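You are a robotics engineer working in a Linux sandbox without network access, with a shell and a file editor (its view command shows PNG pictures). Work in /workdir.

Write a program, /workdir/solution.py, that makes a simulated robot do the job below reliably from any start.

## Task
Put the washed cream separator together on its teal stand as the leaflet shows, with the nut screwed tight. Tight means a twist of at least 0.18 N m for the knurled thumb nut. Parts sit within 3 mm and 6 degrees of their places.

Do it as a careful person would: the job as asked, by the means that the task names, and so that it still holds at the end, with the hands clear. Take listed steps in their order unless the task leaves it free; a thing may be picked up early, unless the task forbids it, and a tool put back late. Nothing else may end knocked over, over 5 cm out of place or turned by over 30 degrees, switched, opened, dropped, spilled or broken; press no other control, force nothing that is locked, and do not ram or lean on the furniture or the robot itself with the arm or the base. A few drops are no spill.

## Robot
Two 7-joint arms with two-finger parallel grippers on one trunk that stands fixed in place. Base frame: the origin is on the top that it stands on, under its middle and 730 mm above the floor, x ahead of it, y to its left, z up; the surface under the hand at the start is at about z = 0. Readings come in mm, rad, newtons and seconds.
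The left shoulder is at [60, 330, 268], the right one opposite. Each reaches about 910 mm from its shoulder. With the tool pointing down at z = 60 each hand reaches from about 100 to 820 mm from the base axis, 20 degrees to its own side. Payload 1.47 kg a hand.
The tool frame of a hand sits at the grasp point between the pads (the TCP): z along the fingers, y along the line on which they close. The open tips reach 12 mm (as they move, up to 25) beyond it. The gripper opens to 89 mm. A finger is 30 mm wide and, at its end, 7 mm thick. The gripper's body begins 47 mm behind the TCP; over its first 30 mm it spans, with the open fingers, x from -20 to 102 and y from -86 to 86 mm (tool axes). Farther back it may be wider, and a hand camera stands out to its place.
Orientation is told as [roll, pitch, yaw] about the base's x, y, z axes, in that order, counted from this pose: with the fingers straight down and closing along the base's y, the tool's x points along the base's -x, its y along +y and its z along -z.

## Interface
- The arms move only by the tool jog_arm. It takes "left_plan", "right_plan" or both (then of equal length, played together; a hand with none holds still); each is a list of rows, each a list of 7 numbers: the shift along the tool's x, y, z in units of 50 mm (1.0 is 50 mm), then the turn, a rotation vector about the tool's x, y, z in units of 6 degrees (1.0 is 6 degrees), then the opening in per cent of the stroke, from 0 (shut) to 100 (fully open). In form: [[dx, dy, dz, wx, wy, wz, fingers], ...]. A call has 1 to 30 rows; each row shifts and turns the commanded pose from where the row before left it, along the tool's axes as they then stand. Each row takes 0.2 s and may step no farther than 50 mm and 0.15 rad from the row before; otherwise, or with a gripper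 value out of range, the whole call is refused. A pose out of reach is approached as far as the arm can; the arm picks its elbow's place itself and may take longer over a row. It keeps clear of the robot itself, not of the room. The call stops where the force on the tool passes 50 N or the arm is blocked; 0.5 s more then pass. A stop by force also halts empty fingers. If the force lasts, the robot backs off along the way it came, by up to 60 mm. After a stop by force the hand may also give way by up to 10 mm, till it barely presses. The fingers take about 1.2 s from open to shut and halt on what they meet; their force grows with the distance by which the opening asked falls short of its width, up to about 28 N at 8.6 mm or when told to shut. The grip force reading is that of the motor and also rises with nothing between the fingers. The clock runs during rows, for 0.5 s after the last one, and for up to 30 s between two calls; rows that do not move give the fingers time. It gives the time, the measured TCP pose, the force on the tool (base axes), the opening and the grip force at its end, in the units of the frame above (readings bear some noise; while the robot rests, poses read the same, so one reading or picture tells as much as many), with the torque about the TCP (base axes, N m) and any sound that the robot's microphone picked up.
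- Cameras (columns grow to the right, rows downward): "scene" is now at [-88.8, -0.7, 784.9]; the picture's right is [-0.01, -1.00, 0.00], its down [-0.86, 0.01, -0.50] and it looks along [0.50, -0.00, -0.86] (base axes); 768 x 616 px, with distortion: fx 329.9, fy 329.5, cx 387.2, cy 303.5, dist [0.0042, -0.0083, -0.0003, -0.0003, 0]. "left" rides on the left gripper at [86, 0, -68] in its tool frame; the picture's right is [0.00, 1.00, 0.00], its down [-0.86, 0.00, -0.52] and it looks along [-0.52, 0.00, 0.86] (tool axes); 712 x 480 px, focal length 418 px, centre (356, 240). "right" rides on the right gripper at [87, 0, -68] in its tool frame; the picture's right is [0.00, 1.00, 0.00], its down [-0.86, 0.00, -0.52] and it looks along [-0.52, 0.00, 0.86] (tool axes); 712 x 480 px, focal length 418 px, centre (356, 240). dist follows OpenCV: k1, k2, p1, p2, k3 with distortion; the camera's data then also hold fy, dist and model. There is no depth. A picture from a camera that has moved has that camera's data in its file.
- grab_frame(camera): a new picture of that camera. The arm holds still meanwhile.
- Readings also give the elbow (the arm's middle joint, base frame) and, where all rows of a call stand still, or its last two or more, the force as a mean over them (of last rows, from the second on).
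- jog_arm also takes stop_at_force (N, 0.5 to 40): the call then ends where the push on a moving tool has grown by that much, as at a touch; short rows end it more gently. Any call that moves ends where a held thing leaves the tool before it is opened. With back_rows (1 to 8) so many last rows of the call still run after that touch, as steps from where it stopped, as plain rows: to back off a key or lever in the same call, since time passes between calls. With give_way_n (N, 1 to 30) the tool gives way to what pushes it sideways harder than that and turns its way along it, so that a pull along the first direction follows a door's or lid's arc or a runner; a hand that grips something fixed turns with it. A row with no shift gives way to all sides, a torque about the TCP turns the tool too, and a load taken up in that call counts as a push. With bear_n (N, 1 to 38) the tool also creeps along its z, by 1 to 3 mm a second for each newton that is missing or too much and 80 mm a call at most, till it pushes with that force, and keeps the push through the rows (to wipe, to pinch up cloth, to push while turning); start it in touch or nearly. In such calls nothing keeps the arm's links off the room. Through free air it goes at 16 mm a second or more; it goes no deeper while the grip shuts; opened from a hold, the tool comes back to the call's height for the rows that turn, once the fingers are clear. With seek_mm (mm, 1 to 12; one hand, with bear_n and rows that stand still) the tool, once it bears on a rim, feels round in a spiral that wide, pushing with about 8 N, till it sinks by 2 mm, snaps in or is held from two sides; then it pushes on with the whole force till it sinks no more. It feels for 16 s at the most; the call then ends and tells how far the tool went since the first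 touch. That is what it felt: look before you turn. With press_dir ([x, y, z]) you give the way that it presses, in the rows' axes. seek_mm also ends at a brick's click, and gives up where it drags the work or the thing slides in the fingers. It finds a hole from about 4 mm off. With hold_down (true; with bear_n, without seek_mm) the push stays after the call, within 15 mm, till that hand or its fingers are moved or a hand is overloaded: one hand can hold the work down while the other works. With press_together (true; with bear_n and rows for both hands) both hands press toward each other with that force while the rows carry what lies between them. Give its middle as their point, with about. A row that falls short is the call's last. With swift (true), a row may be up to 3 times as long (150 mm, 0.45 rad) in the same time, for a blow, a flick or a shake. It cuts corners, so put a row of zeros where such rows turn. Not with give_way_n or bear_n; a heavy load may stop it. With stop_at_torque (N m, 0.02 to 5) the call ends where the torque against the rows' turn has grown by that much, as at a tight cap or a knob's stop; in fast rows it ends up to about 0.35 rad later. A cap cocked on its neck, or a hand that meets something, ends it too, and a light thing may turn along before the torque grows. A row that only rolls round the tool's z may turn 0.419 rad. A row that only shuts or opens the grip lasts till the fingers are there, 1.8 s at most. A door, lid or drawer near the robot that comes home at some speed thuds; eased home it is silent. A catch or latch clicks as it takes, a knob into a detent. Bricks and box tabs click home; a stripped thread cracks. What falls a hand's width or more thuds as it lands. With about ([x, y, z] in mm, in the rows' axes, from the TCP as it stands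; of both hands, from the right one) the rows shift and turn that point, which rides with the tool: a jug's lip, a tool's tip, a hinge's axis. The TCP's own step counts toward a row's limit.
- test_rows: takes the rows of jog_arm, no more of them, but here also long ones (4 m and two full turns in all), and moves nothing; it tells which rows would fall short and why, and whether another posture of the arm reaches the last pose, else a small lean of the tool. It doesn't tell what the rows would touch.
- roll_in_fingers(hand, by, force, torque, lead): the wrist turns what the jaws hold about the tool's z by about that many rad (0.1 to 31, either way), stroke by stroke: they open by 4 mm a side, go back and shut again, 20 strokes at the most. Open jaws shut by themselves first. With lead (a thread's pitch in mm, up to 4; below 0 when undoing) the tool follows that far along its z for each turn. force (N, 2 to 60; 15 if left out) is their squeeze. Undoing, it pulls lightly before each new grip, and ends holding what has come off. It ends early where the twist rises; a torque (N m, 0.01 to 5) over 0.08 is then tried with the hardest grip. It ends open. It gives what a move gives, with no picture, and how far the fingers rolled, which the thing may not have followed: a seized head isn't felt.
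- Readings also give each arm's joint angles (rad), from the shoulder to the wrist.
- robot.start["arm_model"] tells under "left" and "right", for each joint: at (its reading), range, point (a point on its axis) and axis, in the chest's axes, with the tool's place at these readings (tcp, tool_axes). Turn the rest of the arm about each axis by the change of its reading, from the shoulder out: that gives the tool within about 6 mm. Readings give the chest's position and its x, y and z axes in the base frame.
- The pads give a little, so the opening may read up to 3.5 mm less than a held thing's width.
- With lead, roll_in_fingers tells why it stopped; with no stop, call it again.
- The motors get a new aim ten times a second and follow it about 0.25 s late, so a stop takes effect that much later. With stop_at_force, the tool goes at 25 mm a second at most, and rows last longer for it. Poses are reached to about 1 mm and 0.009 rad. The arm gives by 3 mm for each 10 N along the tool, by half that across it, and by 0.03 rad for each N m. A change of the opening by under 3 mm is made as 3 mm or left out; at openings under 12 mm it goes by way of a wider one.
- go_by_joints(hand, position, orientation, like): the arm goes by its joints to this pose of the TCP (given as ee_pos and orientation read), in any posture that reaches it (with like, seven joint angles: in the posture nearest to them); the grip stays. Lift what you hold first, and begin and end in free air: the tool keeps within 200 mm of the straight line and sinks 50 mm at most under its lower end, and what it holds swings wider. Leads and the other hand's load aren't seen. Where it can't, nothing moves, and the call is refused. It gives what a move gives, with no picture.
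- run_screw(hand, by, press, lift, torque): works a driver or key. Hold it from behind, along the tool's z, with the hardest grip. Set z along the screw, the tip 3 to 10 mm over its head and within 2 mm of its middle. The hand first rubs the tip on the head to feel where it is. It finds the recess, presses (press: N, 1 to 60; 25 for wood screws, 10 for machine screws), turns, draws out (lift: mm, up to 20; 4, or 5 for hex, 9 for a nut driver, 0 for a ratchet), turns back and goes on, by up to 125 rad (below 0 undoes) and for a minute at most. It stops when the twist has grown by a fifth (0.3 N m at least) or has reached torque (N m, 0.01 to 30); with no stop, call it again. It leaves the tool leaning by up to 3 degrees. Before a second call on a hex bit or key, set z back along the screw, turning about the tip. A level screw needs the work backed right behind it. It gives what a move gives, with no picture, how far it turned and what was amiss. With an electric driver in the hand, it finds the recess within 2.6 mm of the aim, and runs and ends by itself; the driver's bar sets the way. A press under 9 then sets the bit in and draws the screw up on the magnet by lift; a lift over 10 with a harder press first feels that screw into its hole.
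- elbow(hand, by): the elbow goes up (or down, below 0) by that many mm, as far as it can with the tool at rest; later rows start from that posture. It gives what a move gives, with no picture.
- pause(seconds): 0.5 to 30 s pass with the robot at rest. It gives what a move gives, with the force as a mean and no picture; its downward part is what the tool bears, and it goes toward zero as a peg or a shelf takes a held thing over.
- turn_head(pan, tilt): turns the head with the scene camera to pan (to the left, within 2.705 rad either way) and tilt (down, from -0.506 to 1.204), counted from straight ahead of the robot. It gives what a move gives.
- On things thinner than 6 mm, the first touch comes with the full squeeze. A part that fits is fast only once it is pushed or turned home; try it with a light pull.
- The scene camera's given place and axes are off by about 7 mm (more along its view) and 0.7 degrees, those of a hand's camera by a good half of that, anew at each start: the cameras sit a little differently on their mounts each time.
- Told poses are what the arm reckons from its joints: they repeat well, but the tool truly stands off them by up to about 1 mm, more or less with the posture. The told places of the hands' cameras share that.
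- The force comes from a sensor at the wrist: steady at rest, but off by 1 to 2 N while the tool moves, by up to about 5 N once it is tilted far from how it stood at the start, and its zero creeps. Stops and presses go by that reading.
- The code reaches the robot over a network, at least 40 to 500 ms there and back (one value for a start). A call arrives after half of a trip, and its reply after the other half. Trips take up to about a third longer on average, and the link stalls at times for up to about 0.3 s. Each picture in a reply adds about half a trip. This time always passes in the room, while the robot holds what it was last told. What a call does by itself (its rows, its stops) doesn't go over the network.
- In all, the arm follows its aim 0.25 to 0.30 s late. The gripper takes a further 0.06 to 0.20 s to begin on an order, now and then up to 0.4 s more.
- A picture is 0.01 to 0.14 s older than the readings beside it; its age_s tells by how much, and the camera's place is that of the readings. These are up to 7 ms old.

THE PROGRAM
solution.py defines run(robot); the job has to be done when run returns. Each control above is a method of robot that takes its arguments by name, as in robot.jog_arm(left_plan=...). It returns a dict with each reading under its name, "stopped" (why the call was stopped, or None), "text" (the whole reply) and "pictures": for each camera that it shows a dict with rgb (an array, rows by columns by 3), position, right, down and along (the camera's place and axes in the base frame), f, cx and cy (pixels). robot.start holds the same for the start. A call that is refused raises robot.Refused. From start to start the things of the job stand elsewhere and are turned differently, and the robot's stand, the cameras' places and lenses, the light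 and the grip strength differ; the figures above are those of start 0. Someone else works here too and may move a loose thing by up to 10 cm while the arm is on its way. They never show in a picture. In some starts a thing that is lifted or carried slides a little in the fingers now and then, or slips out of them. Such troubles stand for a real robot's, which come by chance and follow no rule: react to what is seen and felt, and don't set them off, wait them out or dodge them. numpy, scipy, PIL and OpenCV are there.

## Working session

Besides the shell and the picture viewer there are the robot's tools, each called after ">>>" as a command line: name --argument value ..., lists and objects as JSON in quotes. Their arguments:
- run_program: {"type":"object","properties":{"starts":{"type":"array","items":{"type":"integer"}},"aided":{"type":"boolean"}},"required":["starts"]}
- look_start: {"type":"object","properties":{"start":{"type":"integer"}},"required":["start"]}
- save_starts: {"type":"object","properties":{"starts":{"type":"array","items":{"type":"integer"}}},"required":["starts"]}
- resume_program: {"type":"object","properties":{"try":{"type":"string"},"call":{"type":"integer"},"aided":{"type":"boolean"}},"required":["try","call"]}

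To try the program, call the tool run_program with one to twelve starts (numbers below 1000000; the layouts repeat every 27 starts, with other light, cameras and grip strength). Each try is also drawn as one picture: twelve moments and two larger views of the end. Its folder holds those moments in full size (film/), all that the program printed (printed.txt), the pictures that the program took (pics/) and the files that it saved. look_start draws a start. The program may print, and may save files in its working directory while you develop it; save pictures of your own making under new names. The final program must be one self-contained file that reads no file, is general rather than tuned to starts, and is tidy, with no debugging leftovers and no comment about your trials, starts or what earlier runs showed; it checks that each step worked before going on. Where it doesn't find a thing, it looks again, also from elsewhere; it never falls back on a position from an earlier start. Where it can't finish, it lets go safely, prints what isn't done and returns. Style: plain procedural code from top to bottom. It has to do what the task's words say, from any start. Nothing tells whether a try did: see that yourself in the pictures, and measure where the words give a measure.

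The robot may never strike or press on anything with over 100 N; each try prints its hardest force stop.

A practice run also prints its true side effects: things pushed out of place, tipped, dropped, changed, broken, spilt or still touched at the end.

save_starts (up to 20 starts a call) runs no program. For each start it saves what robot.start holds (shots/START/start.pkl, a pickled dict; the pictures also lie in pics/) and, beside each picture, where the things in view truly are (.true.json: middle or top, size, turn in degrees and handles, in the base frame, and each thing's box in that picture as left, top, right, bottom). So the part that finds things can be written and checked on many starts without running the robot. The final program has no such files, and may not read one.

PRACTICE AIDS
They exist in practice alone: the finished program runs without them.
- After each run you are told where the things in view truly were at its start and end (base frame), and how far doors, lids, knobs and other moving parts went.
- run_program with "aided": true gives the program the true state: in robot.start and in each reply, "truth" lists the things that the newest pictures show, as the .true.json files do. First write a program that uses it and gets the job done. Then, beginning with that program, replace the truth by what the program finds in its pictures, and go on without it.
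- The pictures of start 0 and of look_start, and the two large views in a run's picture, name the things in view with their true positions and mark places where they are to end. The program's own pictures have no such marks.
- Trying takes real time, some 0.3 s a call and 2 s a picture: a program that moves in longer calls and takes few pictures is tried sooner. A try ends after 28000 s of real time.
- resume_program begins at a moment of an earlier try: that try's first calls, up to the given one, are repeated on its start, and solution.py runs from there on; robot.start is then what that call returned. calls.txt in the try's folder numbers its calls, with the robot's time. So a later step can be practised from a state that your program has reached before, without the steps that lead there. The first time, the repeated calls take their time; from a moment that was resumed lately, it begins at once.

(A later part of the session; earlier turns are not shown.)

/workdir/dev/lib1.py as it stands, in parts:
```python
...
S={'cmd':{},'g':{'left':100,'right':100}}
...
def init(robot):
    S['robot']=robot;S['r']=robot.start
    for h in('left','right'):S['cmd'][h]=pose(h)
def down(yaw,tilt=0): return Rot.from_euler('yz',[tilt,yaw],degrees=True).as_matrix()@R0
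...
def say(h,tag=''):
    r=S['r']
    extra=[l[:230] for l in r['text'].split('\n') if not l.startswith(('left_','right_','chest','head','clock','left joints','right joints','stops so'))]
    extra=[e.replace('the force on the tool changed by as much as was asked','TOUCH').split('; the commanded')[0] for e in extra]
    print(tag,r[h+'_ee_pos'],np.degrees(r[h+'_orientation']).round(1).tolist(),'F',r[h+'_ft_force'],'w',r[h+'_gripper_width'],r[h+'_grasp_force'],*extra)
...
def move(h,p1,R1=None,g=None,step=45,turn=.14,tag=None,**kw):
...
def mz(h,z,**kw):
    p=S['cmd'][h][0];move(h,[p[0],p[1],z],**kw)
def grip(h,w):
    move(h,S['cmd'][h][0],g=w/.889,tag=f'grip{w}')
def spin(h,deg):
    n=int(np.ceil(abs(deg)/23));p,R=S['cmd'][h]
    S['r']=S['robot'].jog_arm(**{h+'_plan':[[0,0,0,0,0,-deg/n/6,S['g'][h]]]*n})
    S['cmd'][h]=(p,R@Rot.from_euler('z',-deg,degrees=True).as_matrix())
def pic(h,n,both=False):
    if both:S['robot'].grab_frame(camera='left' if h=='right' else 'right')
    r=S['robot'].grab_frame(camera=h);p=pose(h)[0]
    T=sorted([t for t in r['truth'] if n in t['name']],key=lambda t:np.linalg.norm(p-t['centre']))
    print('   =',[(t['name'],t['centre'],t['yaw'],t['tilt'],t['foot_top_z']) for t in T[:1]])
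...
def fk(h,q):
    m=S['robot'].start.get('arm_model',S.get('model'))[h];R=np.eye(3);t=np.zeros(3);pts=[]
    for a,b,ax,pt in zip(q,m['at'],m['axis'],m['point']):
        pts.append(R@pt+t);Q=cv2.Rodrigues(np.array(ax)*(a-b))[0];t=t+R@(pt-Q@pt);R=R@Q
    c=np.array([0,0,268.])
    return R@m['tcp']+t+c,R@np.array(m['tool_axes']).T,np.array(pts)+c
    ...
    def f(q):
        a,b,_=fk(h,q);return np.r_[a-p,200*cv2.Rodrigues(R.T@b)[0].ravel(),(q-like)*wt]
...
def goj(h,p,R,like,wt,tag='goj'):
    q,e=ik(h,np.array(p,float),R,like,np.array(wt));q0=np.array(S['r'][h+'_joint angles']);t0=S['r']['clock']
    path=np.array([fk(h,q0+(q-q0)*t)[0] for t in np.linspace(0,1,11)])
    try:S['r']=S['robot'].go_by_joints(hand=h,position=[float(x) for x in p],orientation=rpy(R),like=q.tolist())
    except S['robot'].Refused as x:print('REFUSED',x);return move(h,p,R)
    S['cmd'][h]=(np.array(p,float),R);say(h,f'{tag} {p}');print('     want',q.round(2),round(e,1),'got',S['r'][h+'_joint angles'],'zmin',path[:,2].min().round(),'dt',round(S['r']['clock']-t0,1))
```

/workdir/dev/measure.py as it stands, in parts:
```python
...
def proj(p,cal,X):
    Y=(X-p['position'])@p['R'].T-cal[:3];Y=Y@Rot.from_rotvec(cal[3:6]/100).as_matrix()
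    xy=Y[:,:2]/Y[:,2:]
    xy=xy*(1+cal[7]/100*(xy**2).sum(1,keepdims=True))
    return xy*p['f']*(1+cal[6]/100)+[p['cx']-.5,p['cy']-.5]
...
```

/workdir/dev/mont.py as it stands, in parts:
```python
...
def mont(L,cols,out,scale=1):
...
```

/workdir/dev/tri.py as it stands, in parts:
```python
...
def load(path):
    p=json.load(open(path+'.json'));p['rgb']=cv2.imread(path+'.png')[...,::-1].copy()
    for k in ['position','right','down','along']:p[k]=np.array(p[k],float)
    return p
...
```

View /workdir/dev/a.png

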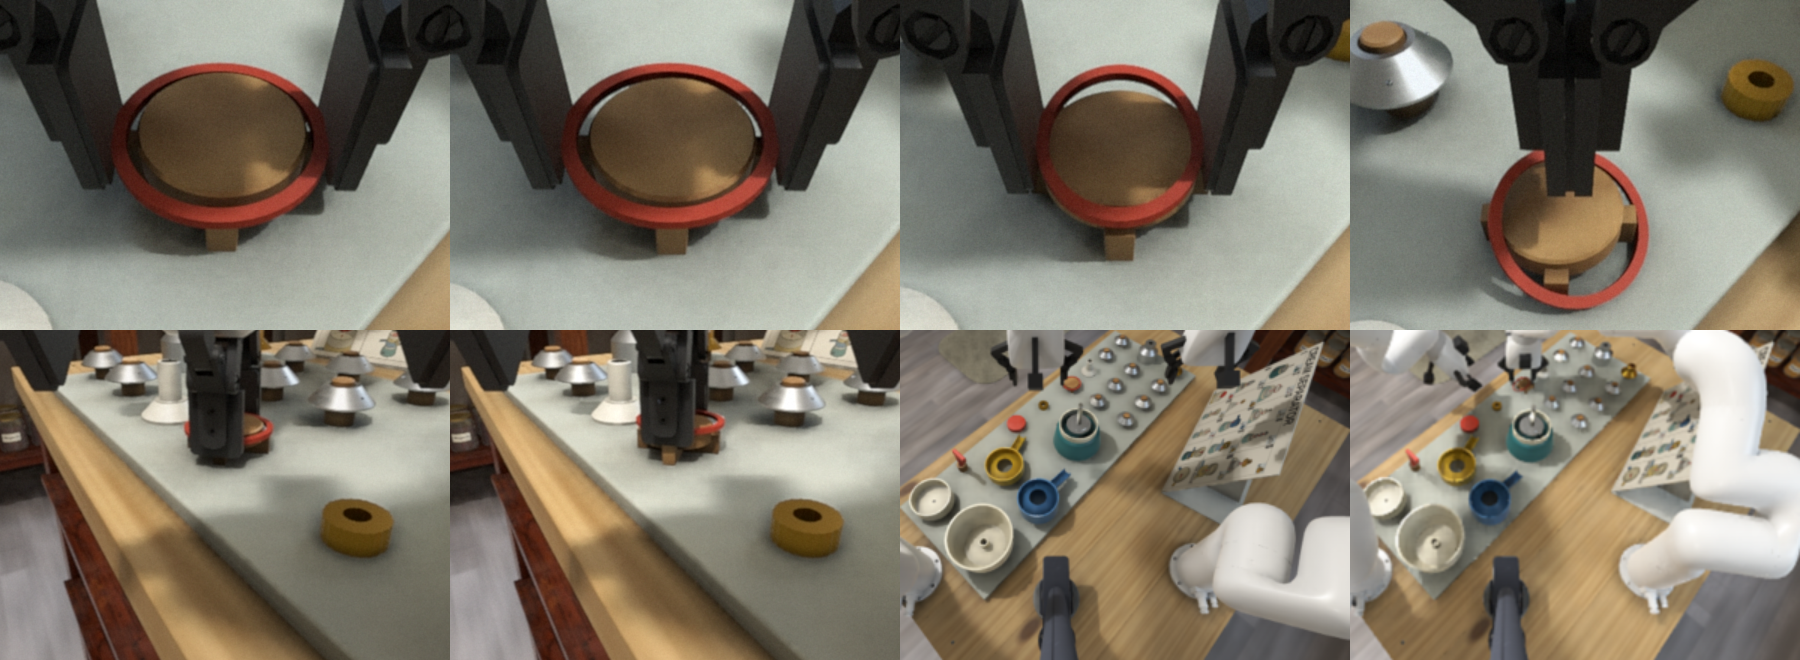

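```bash
cd /workdir
cat dev/lib1.py > solution.py; cat >> solution.py <<'E'
def run(robot):
    init(robot);h='right'
    move('left',[480,130,260],down(20))
    spin('left',240)
    move('left',[330,130,330],down(250,-55))
    robot.turn_head(pan=-0.9,tilt=0.9)
    Q=[]
    for q in [[.3,.9,0,1.6,0,.7,0],[.6,.5,-1.2,1.9,1.2,.7,0],[1.57,.5,-1.57,1.6,0,.7,0]]:
        p,R,_=fk(h,q);goj(h,p,R,q,[1]*7);robot.grab_frame(camera='scene');robot.grab_frame(camera='left');Q.append(S['r']['right_joint angles'])
    pickle.dump(Q,open('q.pkl','wb'))
    move('left',[590,90,250],down(285,-34));mz('left',110)
    goj(h,[631,-57,200],down(137),[.5,.5,0,1.6,0,1,1],[.01,.01,1,.01,.01,.01,.01])
    grip(h,72)
    for z,w in [(42,57),(42,54),(42,51),(42,48)]:
        mz(h,70);mz(h,z,step=10,stop_at_force=4);grip(h,w)
        S['r']=robot.pause(seconds=3);say(h,'pause')
        for d in [1,2,3,5,10,30]:
            mz(h,z+d,step=1,tag='up');pic(h,'seal')
        mz(h,z+3,step=4,stop_at_force=4);grip(h,72);pic(h,'seal')
    print('.\n'*1000)
E
```

```text
(no output)
```

>>> run_program --starts '[0]' --aided true

```text
start 0: the program ran to its end; ended at 133 s after 93 calls; force stops 1, the hardest at 148 N; side effects: none; picture: runs/010_start0/film.png
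truly, at the start (base frame, mm): separator stand middle [419.0, -65.0, 96.0], turned 137.0 degrees; rubber bowl seal middle [631.0, -57.0, 28.0], turned 137.0 degrees; milk distributor middle [695.0, -117.0, 35.0], turned 137.0 degrees; cone disc middle [760.0, -177.0, 36.0], turned 137.0 degrees; cone disc middle [824.0, -237.0, 36.0], turned 137.0 degrees; cone disc middle [559.0, -134.0, 36.0], turned 137.0 degrees; cone disc middle [624.0, -194.0, 36.0], turned 137.0 degrees; cone disc middle [688.0, -254.0, 36.0], turned 137.0 degrees; cone disc middle [488.0, -211.0, 36.0], turned 137.0 degrees; cone disc middle [552.0, -271.0, 36.0], turned 137.0 degrees; cone disc middle [617.0, -331.0, 36.0], turned 137.0 degrees; brass parting disc middle [681.0, -391.0, 44.0], turned 137.0 degrees; bowl hood middle [753.0, -314.0, 45.0], turned 137.0 degrees; skim milk pan middle [246.0, 21.0, 41.0], turned -43.0 degrees; cream pan middle [358.0, 122.0, 30.0], turned -23.0 degrees; float chamber middle [236.0, 311.0, 32.0], turned 137.0 degrees
truly, at the end (base frame, mm): separator stand middle [436.0, -106.0, 96.0], turned 135.0 degrees; rubber bowl seal middle [648.0, -107.0, 28.0], turned 135.0 degrees; milk distributor middle [710.0, -166.0, 35.0], turned 135.0 degrees; cone disc middle [773.0, -235.0, 36.0], turned 133.0 degrees; cone disc middle [834.0, -298.0, 36.0], turned 134.0 degrees; cone disc middle [582.0, -192.0, 38.0], turned 130.0 degrees; cone disc middle [685.0, -268.0, 23.0], turned 19.0 degrees; cone disc middle [500.0, -258.0, 36.0], turned 135.0 degrees; cone disc middle [561.0, -321.0, 36.0], turned 134.0 degrees; cone disc middle [623.0, -383.0, 36.0], turned 133.0 degrees; skim milk pan middle [267.0, -15.0, 41.0], turned -45.0 degrees; cream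 pan middle [382.0, 82.0, 30.0], turned -25.0 degrees; float chamber middle [266.0, 275.0, 32.0], turned 135.0 degrees; milk float middle [503.0, 67.0, 20.0], turned 135.0 degrees; milk tank middle [150.0, 137.0, 53.0], turned 135.0 degrees; tank stopper middle [360.0, 196.0, 58.0], turned -119.0 degrees
eal', [648.0, -107.0, 28.0], 135.0, 0, [26.0, 29.0])]
up [630.7, -56.9, 51.5] [0.1, 0.0, 137.1] F [0.0, -0.2, 0.2] w 48.0 0.1
   = [('rubber bowl seal', [648.0, -107.0, 28.0], 135.0, 0, [26.0, 29.0])]
up [631.2, -56.4, 71.6] [0.1, 0.0, 137.1] F [0.0, -0.4, 0.0] w 48.0 0.0
   = [('rubber bowl seal', [648.0, -107.0, 28.0], 135.0, 0, [26.0, 29.0])]
grip72 [630.7, -56.5, 44.3] [0.1, 0.0, 137.1] F [0.1, -0.5, 0.3] w 72.0 0.1
   = [('rubber bowl seal', [648.0, -107.0, 28.0], 135.0, 0, [26.0, 29.0])]
.
.
.
.
.
.
.
.
.
.
.
.
.
.
.
.
.
.
.
.
.
.
.
.
.
.
.
.
.
.
.
.
.
.
.
.
.
.
.
.
.
.
.
.
.
.
.
.
.
.
.
.
.
.
.
.
.
.
.
.
.
.
.
.
.
.
.
.
.
.
.
.
.
.
.
.
.
.
.
.
.
.
.
.
.
.
.
.
.
.
.
.
.
.
.
.
.
.
.
.
.
.
.
.
.
.
.
.
.
.
.
.
.
.
.
.
.
.
.
.
.
.
.
.
.
.
.
.
.
.
.
.
.
.
.
.
.
.
.
.
.
.
.
.
.
.
.
.
.
.
.
.
.
.
.
.
.
.
.
.
.
.
.
.
.
.
.
.
.
.
.
.
.
.
.
.
.
.
.
.
.
.
.
.
.
.
.
.
.
.
.
.
.
.
.
.
.
.
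.
.
.
.
.
.
.
.
.
.
.
.
.
.
.
.
.
.
.
.
.
.
.
.
.
.
.
.
.
.
.
.
.
.
.
.
.
.
.
.
.
.
.
.
.
.
.
.
.
.
.
.
.
.
.
.
.
.
.
.
.
.
.
.
.
.
.
.
.
.
.
.
.
.
.
.
.
.
.
.
.
.
.
.
.
.
.
.
.
.
.
.
.
.
.
.
.
.
.
.
.
.
.
.
.
.
.
.
.
.
.
.
.
.
.
.
.
.
.
.
.
.
.
.
.
.
.
.
.
.
.
.
.
.
.
.
.
.
.
.
.
.
.
.
.
.
.
.
.
.
.
.
.
.
.
.
.
.
.
.
.
.
.
.
.
.
.
.
.
.
.
.
.
.
.
.
.
.
.
.
.
.
.
.
.
.
.
.
.
.
.
.
.
.
.
.
.
.
.
.
.
.
.
.
.
.
.
.
.
.
.
.
.
.
.
.
.
.
.
.
.
.
.
.
.
.
.
.
.
.
.
.
.
.
.
.
.
.
.
.
.
.
.
.
.
.
.
.
.
.
.
.
.
.
.
.
.
.
.
.
.
.
.
.
.
.
.
.
.
.
.
.
.
.
.
.
.
.
.
.
.
.
.
.
.
.
.
.
.
.
.
.
.
.
.
.
.
.
.
.
.
.
.
.
.
.
.
.
.
.
.
.
.
.
.
.
.
.
.
.
.
.
.
.
.
.
.
.
.
.
.
.
.
.
.
.
.
.
.
.
.
.
.
.
.
.
.
.
.
.
.
.
.
.
.
.
.
.
.
.
.
.
.
.
.
.
.
.
.
.
.
.
.
.
.
.
.
.
.
.
.
.
.
.
.
.
.
.
.
.
.
.
.
.
.
.
.
.
.
.
.
.
.
.
.
.
.
.
.
.
.
.
.
.
.
.
.
.
.
.
.
.
.
.
.
.
.
.
.
.
.
.
.
.
.
.
.
.
.
.
.
.
.
.
.
.
.
.
.
.
.
.
.
.
.
.
.
.
.
.
.
.
.
.
.
.
.
.
.
.
.
.
.
.
.
.
.
.
.
.
.
.
.
.
.
.
.
.
.
.
.
.
.
.
.
.
.
.
.
.
.
.
.
.
.
.
.
.
.
.
.
.
.
.
.
.
.
.
.
.
.
.
.
.
.
.
.
.
.
.
.
.
.
.
.
.
.
.
.
.
.
.
.
.
.
.
.
.
.
.
.
.
.
.
.
.
.
.
.
.
.
.
.
.
.
.
.
.
.
.
.
.
.
.
.
.
.
.
.
.
.
.
.
.
.
.
.
.
.
.
.
.
.
.
.
.
.
.
.
.
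.
.
.
.
.
.
.
.
.
.
.
.
.
.
.
.
.
.
.
.
.
.
.
.
.
.
.
.
.
.
.
.
.
.
.
.
.
.
.
.
.
.
.
.
.
.
.
.
.
.
.
.
.
.
.
.
.
.
.
.
.
.
.
.
.
.
.
.
.
.
.
.
.
.
.
.
.
.
.
.
.
.
.
.
.
.
.
.
.
.
.
.
.
.
.
.
.
.
.
.
.
.
.
.
.
.
.
.
.
.
.
.
.
.
.
.
.
.
.
.
.
.
.
.
.
.
.
.
.
.
.
.
.
.
.
.
.
.
.
.
.
.
.
.
.
.
.
.
.
.
.
.
.
.
.
.
.
.
.
.
.
.
.
.
.
.
.
.
.
.
.
.
.
.
.
.
.
.
.
.
.
.
.
.
.
.
.
.
.
.
.
.
.
.
.
.
.
.
.
.
.
.
```

```bash
cd /workdir; sed 's/\.0\b//g; s/, /,/g; s/rubber bowl seal//; s/\[[-0-9.,]*13[67][.0-9]*\] F/F/' runs/010_start0/printed.txt | grep -v '^\.$' | cut -c1-200 | sed ':a;N;$!ba;s/\n   =//g'
```

```text
goj [ 624.22523669 -155.5254417   -69.73464703] [621.8,-153,26.9] [3.4,-4.1,-139.5] F [-2.9,-1,5] w 89.6 1.3 stopped (right hand): the force on the tool passed its limit at 148 N (the readings are fro
     want [0.3 0.9 0.  1.6 0.  0.7 0. ] 0 got [0.391,0.686,-0.073,1.665,-0.047,0.838,-0.344] zmin -70 dt 5.4
goj [ 646.09113649 -581.90647802  245.7403353 ] [645.5,-582.5,245.6] [-35.3,13.8,104.1] F [-0.8,-0.3,0.3] w 88.8 0
     want [ 0.6  0.5 -1.2  1.9  1.2  0.7  0. ] 0 got [0.569,0.466,-1.154,1.902,1.162,0.675,0.016] zmin 27 dt 3.3
goj [ 691.77291344 -208.98587154  489.49868626] [691.7,-208.6,489.6] [39.2,40.8,-151.8] F [-1.2,-0.1,0.3] w 88.8 0
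     want [ 1.57  0.5  -1.57  1.6   0.    0.7   0.  ] 0 got [1.571,0.506,-1.574,1.6,0.012,0.7,-0.009] zmin 246 dt 3.1
goj [631,-57,200] [630.7,-56.5,199.4] F [0.1,-0.1,-0.1] w 88.8 0
     want [ 0.47  0.59 -0.04  1.3   0.02  1.25  1.18] 0 got [0.476,0.595,-0.04,1.299,0.023,1.25,1.185] zmin 200 dt 2.7
grip72 [631,-56.8,199.5] F [0.1,-0.2,0.1] w 72 0
grip57 [630.8,-56.9,42.2] F [0,-0.2,0] w 56.8 0
pause [630.8,-56.9,42.2] F [0,-0.1,0.1] w 56.8 0
up [631.1,-56.8,43.3] F [0,-0.2,0.1] w 56.8 0.1 [('',[648,-107,28],135,0,[26,29])]
up [631,-56.8,44.3] F [-0.1,-0.1,0] w 56.8 0.1 [('',[648,-107,28],135,0,[26,29])]
up [631,-56.8,45.1] F [0,-0.4,0.1] w 56.8 0.1 [('',[648,-107,28],135,0,[26,29])]
up [631,-57,47.7] F [0,0,0] w 56.8 0.1 [('',[648,-107,28],135,0,[26,29])]
up [630.6,-57,52.7] F [0.1,0.1,0.3] w 56.8 0 [('',[648,-107,28],135,0,[26,29])]
up [631.2,-57.1,72.1] F [0,-0.3,0.2] w 56.8 0.1 [('',[648,-107,28],135,0,[26,29])]
grip72 [631,-57.3,44.6] F [0.1,-0.3,0.1] w 72 0.1 [('',[648,-107,28],135,0,[26,29])]
grip54 [630.7,-56.9,41.8] F [0,-0.1,0.1] w 54 0.1
pause [630.7,-56.9,41.8] F [0.1,-0.3,0.1] w 54 0
up [630.7,-56.8,42.8] F [0.1,-0.2,0.2] w 54 0.1 [('',[648,-107,28],135,0,[26,29])]
up [630.9,-56.9,43.8] F [0,-0.1,0.1] w 54 0.1 [('',[648,-107,28],135,0,[26,29])]
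up [630.8,-56.8,44.9] F [-0.2,-0.3,0.1] w 54 0.1 [('',[648,-107,28],135,0,[26,29])]
up [630.5,-56.9,47] F [-0.1,0,0] w 54 0 [('',[648,-107,28],135,0,[26,29])]
up [631.2,-56.4,52.4] F [-0.2,-0.3,-0.2] w 54 0 [('',[648,-107,28],135,0,[26,29])]
up [630.6,-56.9,72.1] F [0,-0.4,-0.1] w 54 0.1 [('',[648,-107,28],135,0,[26,29])]
grip72 [630.8,-56.7,44.3] F [0.1,-0.2,0.2] w 72 0 [('',[648,-107,28],135,0,[26,29])]
grip51 [631.1,-57,41.6] F [-0.1,-0.3,0.1] w 50.8 0.1
pause [631.1,-57,41.6] F [0,-0.2,0.2] w 50.8 0
up [631.2,-57.1,42.6] F [0.1,-0.2,0.2] w 50.8 0.1 [('',[648,-107,28],135,0,[26,29])]
up [631.2,-57.1,43.7] F [0.1,-0.2,0.1] w 50.8 0.1 [('',[648,-107,28],135,0,[26,29])]
up [631.2,-57.2,44.6] F [-0.1,-0.3,-0.1] w 50.8 0 [('',[648,-107,28],135,0,[26,29])]
up [631,-57,46.7] F [0,-0.2,0.2] w 50.8 0 [('',[648,-107,28],135,0,[26,29])]
up [630.7,-57.3,51.7] F [0,-0.2,0.1] w 50.8 0.1 [('',[648,-107,28],135,0,[26,29])]
up [631.2,-56.5,71.9] F [0.1,-0.3,-0.1] w 50.8 0.1 [('',[648,-107,28],135,0,[26,29])]
grip72 [630.5,-57,44.5] F [0.2,-0.3,0.3] w 72 0 [('',[648,-107,28],135,0,[26,29])]
to [631. -57.  70.] [629.9,-58,68] F [0,0,-0.5] w 72 0
grip48 [631,-56.8,41.4] F [0.1,-0.3,0.1] w 48 0
pause [631,-56.8,41.4] F [0.2,-0.4,0.1] w 48 0
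up [631,-56.8,42.5] F [0,-0.3,0.1] w 48 0 [('',[648,-107,28],135,0,[26,29])]
up [630.9,-56.8,43.4] F [0,-0.4,0] w 48 0 [('',[648,-107,28],135,0,[26,29])]
up [631,-56.9,44.5] F [-0.2,-0.4,0.1] w 48 0.1 [('',[648,-107,28],135,0,[26,29])]
up [631,-56.7,46.4] F [-0.1,-0.4,0] w 48 0.1 [('',[648,-107,28],135,0,[26,29])]
up [630.7,-56.9,51.5] F [0,-0.2,0.2] w 48 0.1 [('',[648,-107,28],135,0,[26,29])]
up [631.2,-56.4,71.6] F [0,-0.4,0] w 48 0 [('',[648,-107,28],135,0,[26,29])]
grip72 [630.7,-56.5,44.3] F [0.1,-0.5,0.3] w 72 0.1 [('',[648,-107,28],135,0,[26,29])]
```

```bash
cd /workdir; cat >> dev/lib1.py <<'E'
def print(*a):
    open('log.txt','a').write(' '.join(map(str,a))+'\n')
E
cat dev/lib1.py > solution.py; cat >> solution.py <<'E'
def run(robot):
    init(robot);h='right'
    move('left',[480,200,300],down(20))
    goj(h,[631,-57,300],down(137),[.5,.5,0,1.6,0,1,1],[.01,.01,1,.01,.01,.01,.01])
    grip(h,72)
    for z,w in [(42,57),(42,54),(42,51),(42,48)]:
        mz(h,70);mz(h,z,step=10,stop_at_force=4);grip(h,w)
        for d in [2,4,6,10,30]:
            mz(h,z+d,step=1,tag='up');pic(h,'seal')
        mz(h,z+3,step=4,stop_at_force=4);grip(h,72);pic(h,'seal')
E
cd dev; cat > arm.py <<'E'
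import pickle,numpy as np,cv2
MODEL=pickle.load(open('/workdir/shots/0/start.pkl','rb'))['arm_model']
def chain(h,q):
    m=MODEL[h];R=np.eye(3);t=np.zeros(3);pts=[];axs=[]
    for a,b,ax,pt in zip(q,m['at'],m['axis'],m['point']):
        pts.append(R@pt+t);axs.append(R@ax);Q=cv2.Rodrigues(np.array(ax)*(a-b))[0];t=t+R@(pt-Q@pt);R=R@Q
    c=np.array([0,0,268.])
    return R@m['tcp']+t+c,R@np.array(m['tool_axes']).T,np.array(pts)+c,np.array(axs)
def caps(q):
    p,R,P,A=chain('right',q)
    S=P[0];E=P[3];W=P[5]
    return [(S-A[1]*75,S+A[1]*5,48),(S-A[1]*80,S-A[1]*65+A[2]*120,46),(S+A[2]*110,S+A[2]*215,46),(S+A[2]*215,E+A[3]*45,46),(E+A[3]*45,E-A[3]*45,44),(W-A[4]*290,W-A[4]*150,40),(W-A[4]*150,W,45),(W,P[6],40)]
if __name__=='__main__':
    from tri import load,proj
    from mont import mont
    import glob
    Q=pickle.load(open(glob.glob('../runs/010_start0/**/q.pkl',recursive=True)[0],'rb'));f=sorted(glob.glob('../runs/010_start0/pics/*.png'))[3:9];out=[]
    for i in [0,2,4,1,3,5]:
        p=load(f[i][:-4]);im=p['rgb'][...,::-1].copy()
        for a,b,r in caps(Q[i//2]):
            u=proj(p,[a,b]).astype(int);cv2.line(im,tuple(u[0]),tuple(u[1]),(255,0,255))
            for x,v in zip((a,b),u):cv2.circle(im,tuple(v),int(abs(r*p['f']/((x-p['position'])@p['along']))),(0,0,255))
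        out.append(im[::-1,::-1] if i%2 else im[50:530,:712])
    mont(out,3,'a.png',.85)
E
python3 arm.py
```

```text
(no output)
```

>>> run_program --starts '[0]' --aided true

```text
start 0: the program ran to its end; ended at 94 s after 67 calls; force stops 0; side effects: none; picture: runs/011_start0/film.png
truly, at the start (base frame, mm): separator stand middle [419.0, -65.0, 96.0], turned 137.0 degrees; rubber bowl seal middle [631.0, -57.0, 28.0], turned 137.0 degrees; milk distributor middle [695.0, -117.0, 35.0], turned 137.0 degrees; cone disc middle [760.0, -177.0, 36.0], turned 137.0 degrees; cone disc middle [824.0, -237.0, 36.0], turned 137.0 degrees; cone disc middle [559.0, -134.0, 36.0], turned 137.0 degrees; cone disc middle [624.0, -194.0, 36.0], turned 137.0 degrees; cone disc middle [688.0, -254.0, 36.0], turned 137.0 degrees; cone disc middle [488.0, -211.0, 36.0], turned 137.0 degrees; cone disc middle [552.0, -271.0, 36.0], turned 137.0 degrees; cone disc middle [617.0, -331.0, 36.0], turned 137.0 degrees; brass parting disc middle [681.0, -391.0, 44.0], turned 137.0 degrees; bowl hood middle [753.0, -314.0, 45.0], turned 137.0 degrees; skim milk pan middle [246.0, 21.0, 41.0], turned -43.0 degrees; cream pan middle [358.0, 122.0, 30.0], turned -23.0 degrees; float chamber middle [236.0, 311.0, 32.0], turned 137.0 degrees
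truly, at the end (base frame, mm): separator stand middle [419.0, -65.0, 96.0], turned 137.0 degrees; rubber bowl seal middle [626.0, -62.0, 26.0], turned 138.0 degrees; milk distributor middle [695.0, -117.0, 35.0], turned 137.0 degrees; cone disc middle [760.0, -177.0, 36.0], turned 137.0 degrees; cone disc middle [559.0, -134.0, 36.0], turned 137.0 degrees; cone disc middle [624.0, -194.0, 36.0], turned 137.0 degrees; cone disc middle [688.0, -254.0, 36.0], turned 137.0 degrees; cone disc middle [488.0, -211.0, 36.0], turned 137.0 degrees; cone disc middle [552.0, -271.0, 36.0], turned 137.0 degrees; cone disc middle [617.0, -331.0, 36.0], turned 137.0 degrees; brass parting disc middle [681.0, -391.0, 44.0], turned 137.0 degrees; bowl hood middle [753.0, -314.0, 45.0], turned 137.0 degrees; skim milk pan middle [246.0, 21.0, 41.0], turned -43.0 degrees; cream pan middle [358.0, 122.0, 30.0], turned -23.0 degrees; float chamber middle [236.0, 311.0, 32.0], turned 137.0 degrees; milk float middle [480.0, 111.0, 20.0], turned 137.0 degrees
```

```bash
cd /workdir; sed 's/\.0\b//g; s/, /,/g; s/rubber bowl seal//; s/\[[-0-9.,]*13[67][.0-9]*\] F/F/' $(find runs/011_start0 -name log.txt) | cut -c1-200 | sed ':a;N;$!ba;s/\n   =//g'; find runs/011_start0 -name log.txt
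```

```text
goj [631,-57,300] [631.3,-57,300] F [0,-0.4,0.3] w 88.8 0.1
     want [ 0.45  0.62 -0.01  0.97  0.    1.55  1.19] 0 got [0.459,0.621,-0.021,0.969,0.009,1.552,1.192] zmin 300 dt 5.2
grip72 [631.2,-57,299.7] F [0.2,-0.1,0.1] w 72 0.1
grip57 [631.3,-57.3,42.2] F [0,-0.1,0.2] w 58.8 4.5
up [631.1,-57,44.7] F [0,0,0] w 58.8 4.5 [('',[631,-57,30],137,1,[28,32])]
up [631.1,-57.5,46.7] F [0,-0.1,0] w 58.4 2.9 [('',[631,-57,31],137,1,[29,32])]
up [631.1,-57.3,48.5] F [0,0.1,0] w 58 1.8 [('',[631,-57,30],137,1,[28,32])]
up [631,-57.5,52] F [0,-0.1,0] w 56.8 0.1 stopped in row 4 (right hand): the held thing left the tool [('',[630,-57,28],137,0,[26,29])]
up [630.8,-57.9,71.9] F [0.1,-0.1,-0.2] w 56.8 0.1 [('',[630,-57,28],137,0,[26,29])]
grip72 [630.5,-57.2,44.5] F [0,-0.1,0.1] w 72 0 [('',[626,-62,26],138,25,[12,40])]
grip54 [631.3,-57.6,41.6] F [0.2,-0.2,0.1] w 54 0.1
up [631.5,-57.5,44.1] F [0.1,-0.1,0] w 54 0.1 [('',[626,-62,26],138,25,[12,40])]
up [631.3,-57.6,45.6] F [0,-0.2,0] w 54 0.2 [('',[626,-62,26],138,25,[12,40])]
up [631.1,-57.7,48.1] F [0,-0.1,0] w 54 0.1 [('',[626,-62,26],138,25,[12,40])]
up [631,-57.9,51.5] F [-0.1,-0.1,0] w 54 0.2 [('',[626,-62,26],138,25,[12,40])]
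up [630.7,-57.5,71.8] F [0,-0.3,0] w 54 0 [('',[626,-62,26],138,25,[12,40])]
grip72 [631.4,-57.4,44.1] F [0,-0.3,0.2] w 72 0 [('',[626,-62,26],138,25,[12,40])]
grip51 [631,-57.4,41.5] F [-0.1,-0.3,0.4] w 50.8 0.1
up [631.4,-57.5,44.1] F [0.1,-0.1,0.2] w 50.8 0 [('',[626,-62,26],138,25,[12,40])]
up [631.1,-57.6,46.2] F [-0.1,-0.2,-0.2] w 50.8 0 [('',[626,-62,26],138,25,[12,40])]
up [631,-57.4,47.8] F [-0.1,-0.3,0] w 50.8 0 [('',[626,-62,26],138,25,[12,40])]
up [631.1,-57.6,51.4] F [0,-0.2,-0.1] w 50.8 0.1 [('',[626,-62,26],138,25,[12,40])]
up [630.7,-56.9,71.5] F [0,-0.2,0] w 50.8 0 [('',[626,-62,26],138,25,[12,40])]
grip72 [631.5,-57.7,44] F [0,-0.1,0.2] w 72 0.1 [('',[626,-62,26],138,25,[12,40])]
grip48 [631.1,-57.6,41.3] F [-1.5,-1.3,0.9] w 48.4 1.3
up [631.4,-57.5,42.5] F [0,-0.2,0.2] w 48 0.1 [('',[626,-62,26],138,25,[12,40])]
up [631.2,-57.6,44.9] F [-0.1,-0.3,0] w 48 0.1 [('',[626,-62,26],138,25,[12,40])]
up [631.1,-57.6,46.9] F [0.1,-0.2,-0.1] w 48 0.1 [('',[626,-62,26],138,25,[12,40])]
up [630.9,-57.6,51.2] F [0,-0.1,-0.1] w 48 0.1 [('',[626,-62,26],138,25,[12,40])]
up [630.7,-57.8,71.1] F [0.1,-0.2,0.1] w 48 0.1 [('',[626,-62,26],138,25,[12,40])]
grip72 [631.5,-57.4,43.9] F [-0.1,-0.2,0.3] w 72 0 [('',[626,-62,26],138,25,[12,40])]
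runs/011_start0/log.txt
```

View /workdir/dev/a.png

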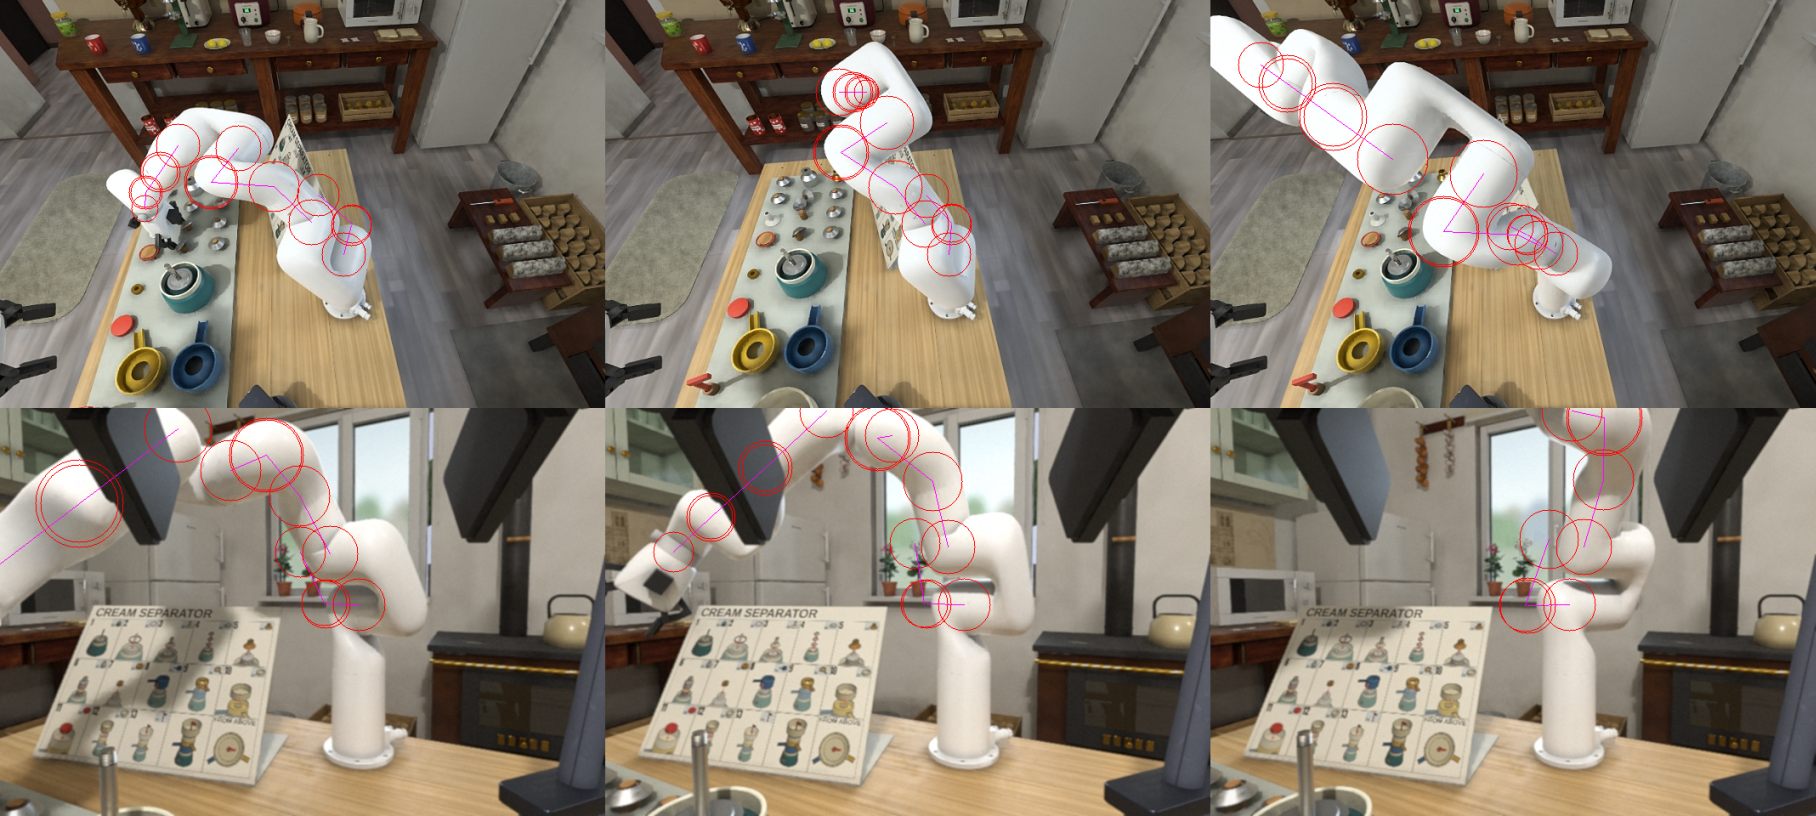

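```bash
cd /workdir && ls && ls dev runs && cat dev/lib1.py
```

```text
dev
pics
runs
shots
solution.py
start0
dev:
a.png
arm.py
b.png
c.png
cal005.pkl
geo.py
layouts.py
leaf.pkl
leaf.py
lib0.py
lib1.py
m0.png
m1.png
m2.png
measure.py
mont.py
tri.py

runs:
002_start1
004_start0
005_start0
006_start0
007_start0
008_start0
009_start0
010_start0
011_start0
import numpy as np, cv2, json, pickle
from scipy.spatial.transform import Rotation as Rot
R0=np.diag([-1.,1.,-1.])
S={'cmd':{},'g':{'left':100,'right':100}}
def pose(h):
    r=S['r']
    return np.array(r[h+'_ee_pos'],float), Rot.from_euler('xyz',r[h+'_orientation']).as_matrix()@R0
def init(robot):
    S['robot']=robot;S['r']=robot.start
    for h in('left','right'):S['cmd'][h]=pose(h)
def down(yaw,tilt=0): return Rot.from_euler('yz',[tilt,yaw],degrees=True).as_matrix()@R0
def rpy(R): return Rot.from_matrix(R@R0).as_euler('xyz').tolist()
def say(h,tag=''):
    r=S['r']
    extra=[l[:230] for l in r['text'].split('\n') if not l.startswith(('left_','right_','chest','head','clock','left joints','right joints','stops so'))]
    extra=[e.replace('the force on the tool changed by as much as was asked','TOUCH').split('; the commanded')[0] for e in extra]
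    print(tag,r[h+'_ee_pos'],np.degrees(r[h+'_orientation']).round(1).tolist(),'F',r[h+'_ft_force'],'w',r[h+'_gripper_width'],r[h+'_grasp_force'],*extra)
def call(name,h,**kw):
    S['r']=getattr(S['robot'],name)(**kw);S['cmd'][h]=pose(h);say(h,name)
def move(h,p1,R1=None,g=None,step=45,turn=.14,tag=None,**kw):
    p,R=S['cmd'][h];p1=np.array(p1,float)
    if R1 is None:R1=R
    if g is not None:S['g'][h]=g
    w=Rot.from_matrix(R.T@R1).as_rotvec()
    n=max(1,int(np.ceil(max(np.linalg.norm(p1-p)/step,np.linalg.norm(w)/turn))))
    rs=[[*map(float,(R@Rot.from_rotvec(w*i/n).as_matrix()).T@(p1-p)/n/50),*map(float,np.degrees(w/n)/6),S['g'][h]] for i in range(n)]
    S['cmd'][h]=(p1,R1)
    for i in range(0,n,30):
        r=S['r']=S['robot'].jog_arm(**{h+'_plan':rs[i:i+30]},**kw)
        if r['stopped']:
            q,Q=pose(h)
            if "row's line" in r['stopped']:
                d=(p1-p)/np.linalg.norm(p1-p);S['cmd'][h]=(p+d*((q-p)@d),R1)
            else:S['cmd'][h]=(q,Q)
            break
    if tag or r['stopped'] or abs(pose(h)[0]-p1).max()>1.5:say(h,tag or f'to {p1}')
def mz(h,z,**kw):
    p=S['cmd'][h][0];move(h,[p[0],p[1],z],**kw)
def grip(h,w):
    move(h,S['cmd'][h][0],g=w/.889,tag=f'grip{w}')
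def spin(h,deg):
    n=int(np.ceil(abs(deg)/23));p,R=S['cmd'][h]
    S['r']=S['robot'].jog_arm(**{h+'_plan':[[0,0,0,0,0,-deg/n/6,S['g'][h]]]*n})
    S['cmd'][h]=(p,R@Rot.from_euler('z',-deg,degrees=True).as_matrix())
def pic(h,n,both=False):
    if both:S['robot'].grab_frame(camera='left' if h=='right' else 'right')
    r=S['robot'].grab_frame(camera=h);p=pose(h)[0]
    T=sorted([t for t in r['truth'] if n in t['name']],key=lambda t:np.linalg.norm(p-t['centre']))
    print('   =',[(t['name'],t['centre'],t['yaw'],t['tilt'],t['foot_top_z']) for t in T[:1]])
from scipy.optimize import least_squares
def fk(h,q):
    m=S['robot'].start.get('arm_model',S.get('model'))[h];R=np.eye(3);t=np.zeros(3);pts=[]
    for a,b,ax,pt in zip(q,m['at'],m['axis'],m['point']):
        pts.append(R@pt+t);Q=cv2.Rodrigues(np.array(ax)*(a-b))[0];t=t+R@(pt-Q@pt);R=R@Q
    c=np.array([0,0,268.])
    return R@m['tcp']+t+c,R@np.array(m['tool_axes']).T,np.array(pts)+c
def ik(h,p,R,like,wt):
    like=np.array(like,float);lo,hi=np.array(S['robot'].start.get('arm_model',S.get('model'))[h]['range']).T
    def f(q):
        a,b,_=fk(h,q);return np.r_[a-p,200*cv2.Rodrigues(R.T@b)[0].ravel(),(q-like)*wt]
    s=least_squares(f,like,bounds=(lo+.05,hi-.05));return s.x,np.linalg.norm(s.fun[:6])
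def goj(h,p,R,like,wt,tag='goj'):
    q,e=ik(h,np.array(p,float),R,like,np.array(wt));q0=np.array(S['r'][h+'_joint angles']);t0=S['r']['clock']
    path=np.array([fk(h,q0+(q-q0)*t)[0] for t in np.linspace(0,1,11)])
    try:S['r']=S['robot'].go_by_joints(hand=h,position=[float(x) for x in p],orientation=rpy(R),like=q.tolist())
    except S['robot'].Refused as x:print('REFUSED',x);return move(h,p,R)
    S['cmd'][h]=(np.array(p,float),R);say(h,f'{tag} {p}');print('     want',q.round(2),round(e,1),'got',S['r'][h+'_joint angles'],'zmin',path[:,2].min().round(),'dt',round(S['r']['clock']-t0,1))
def print(*a):
    open('log.txt','a').write(' '.join(map(str,a))+'\n')
```

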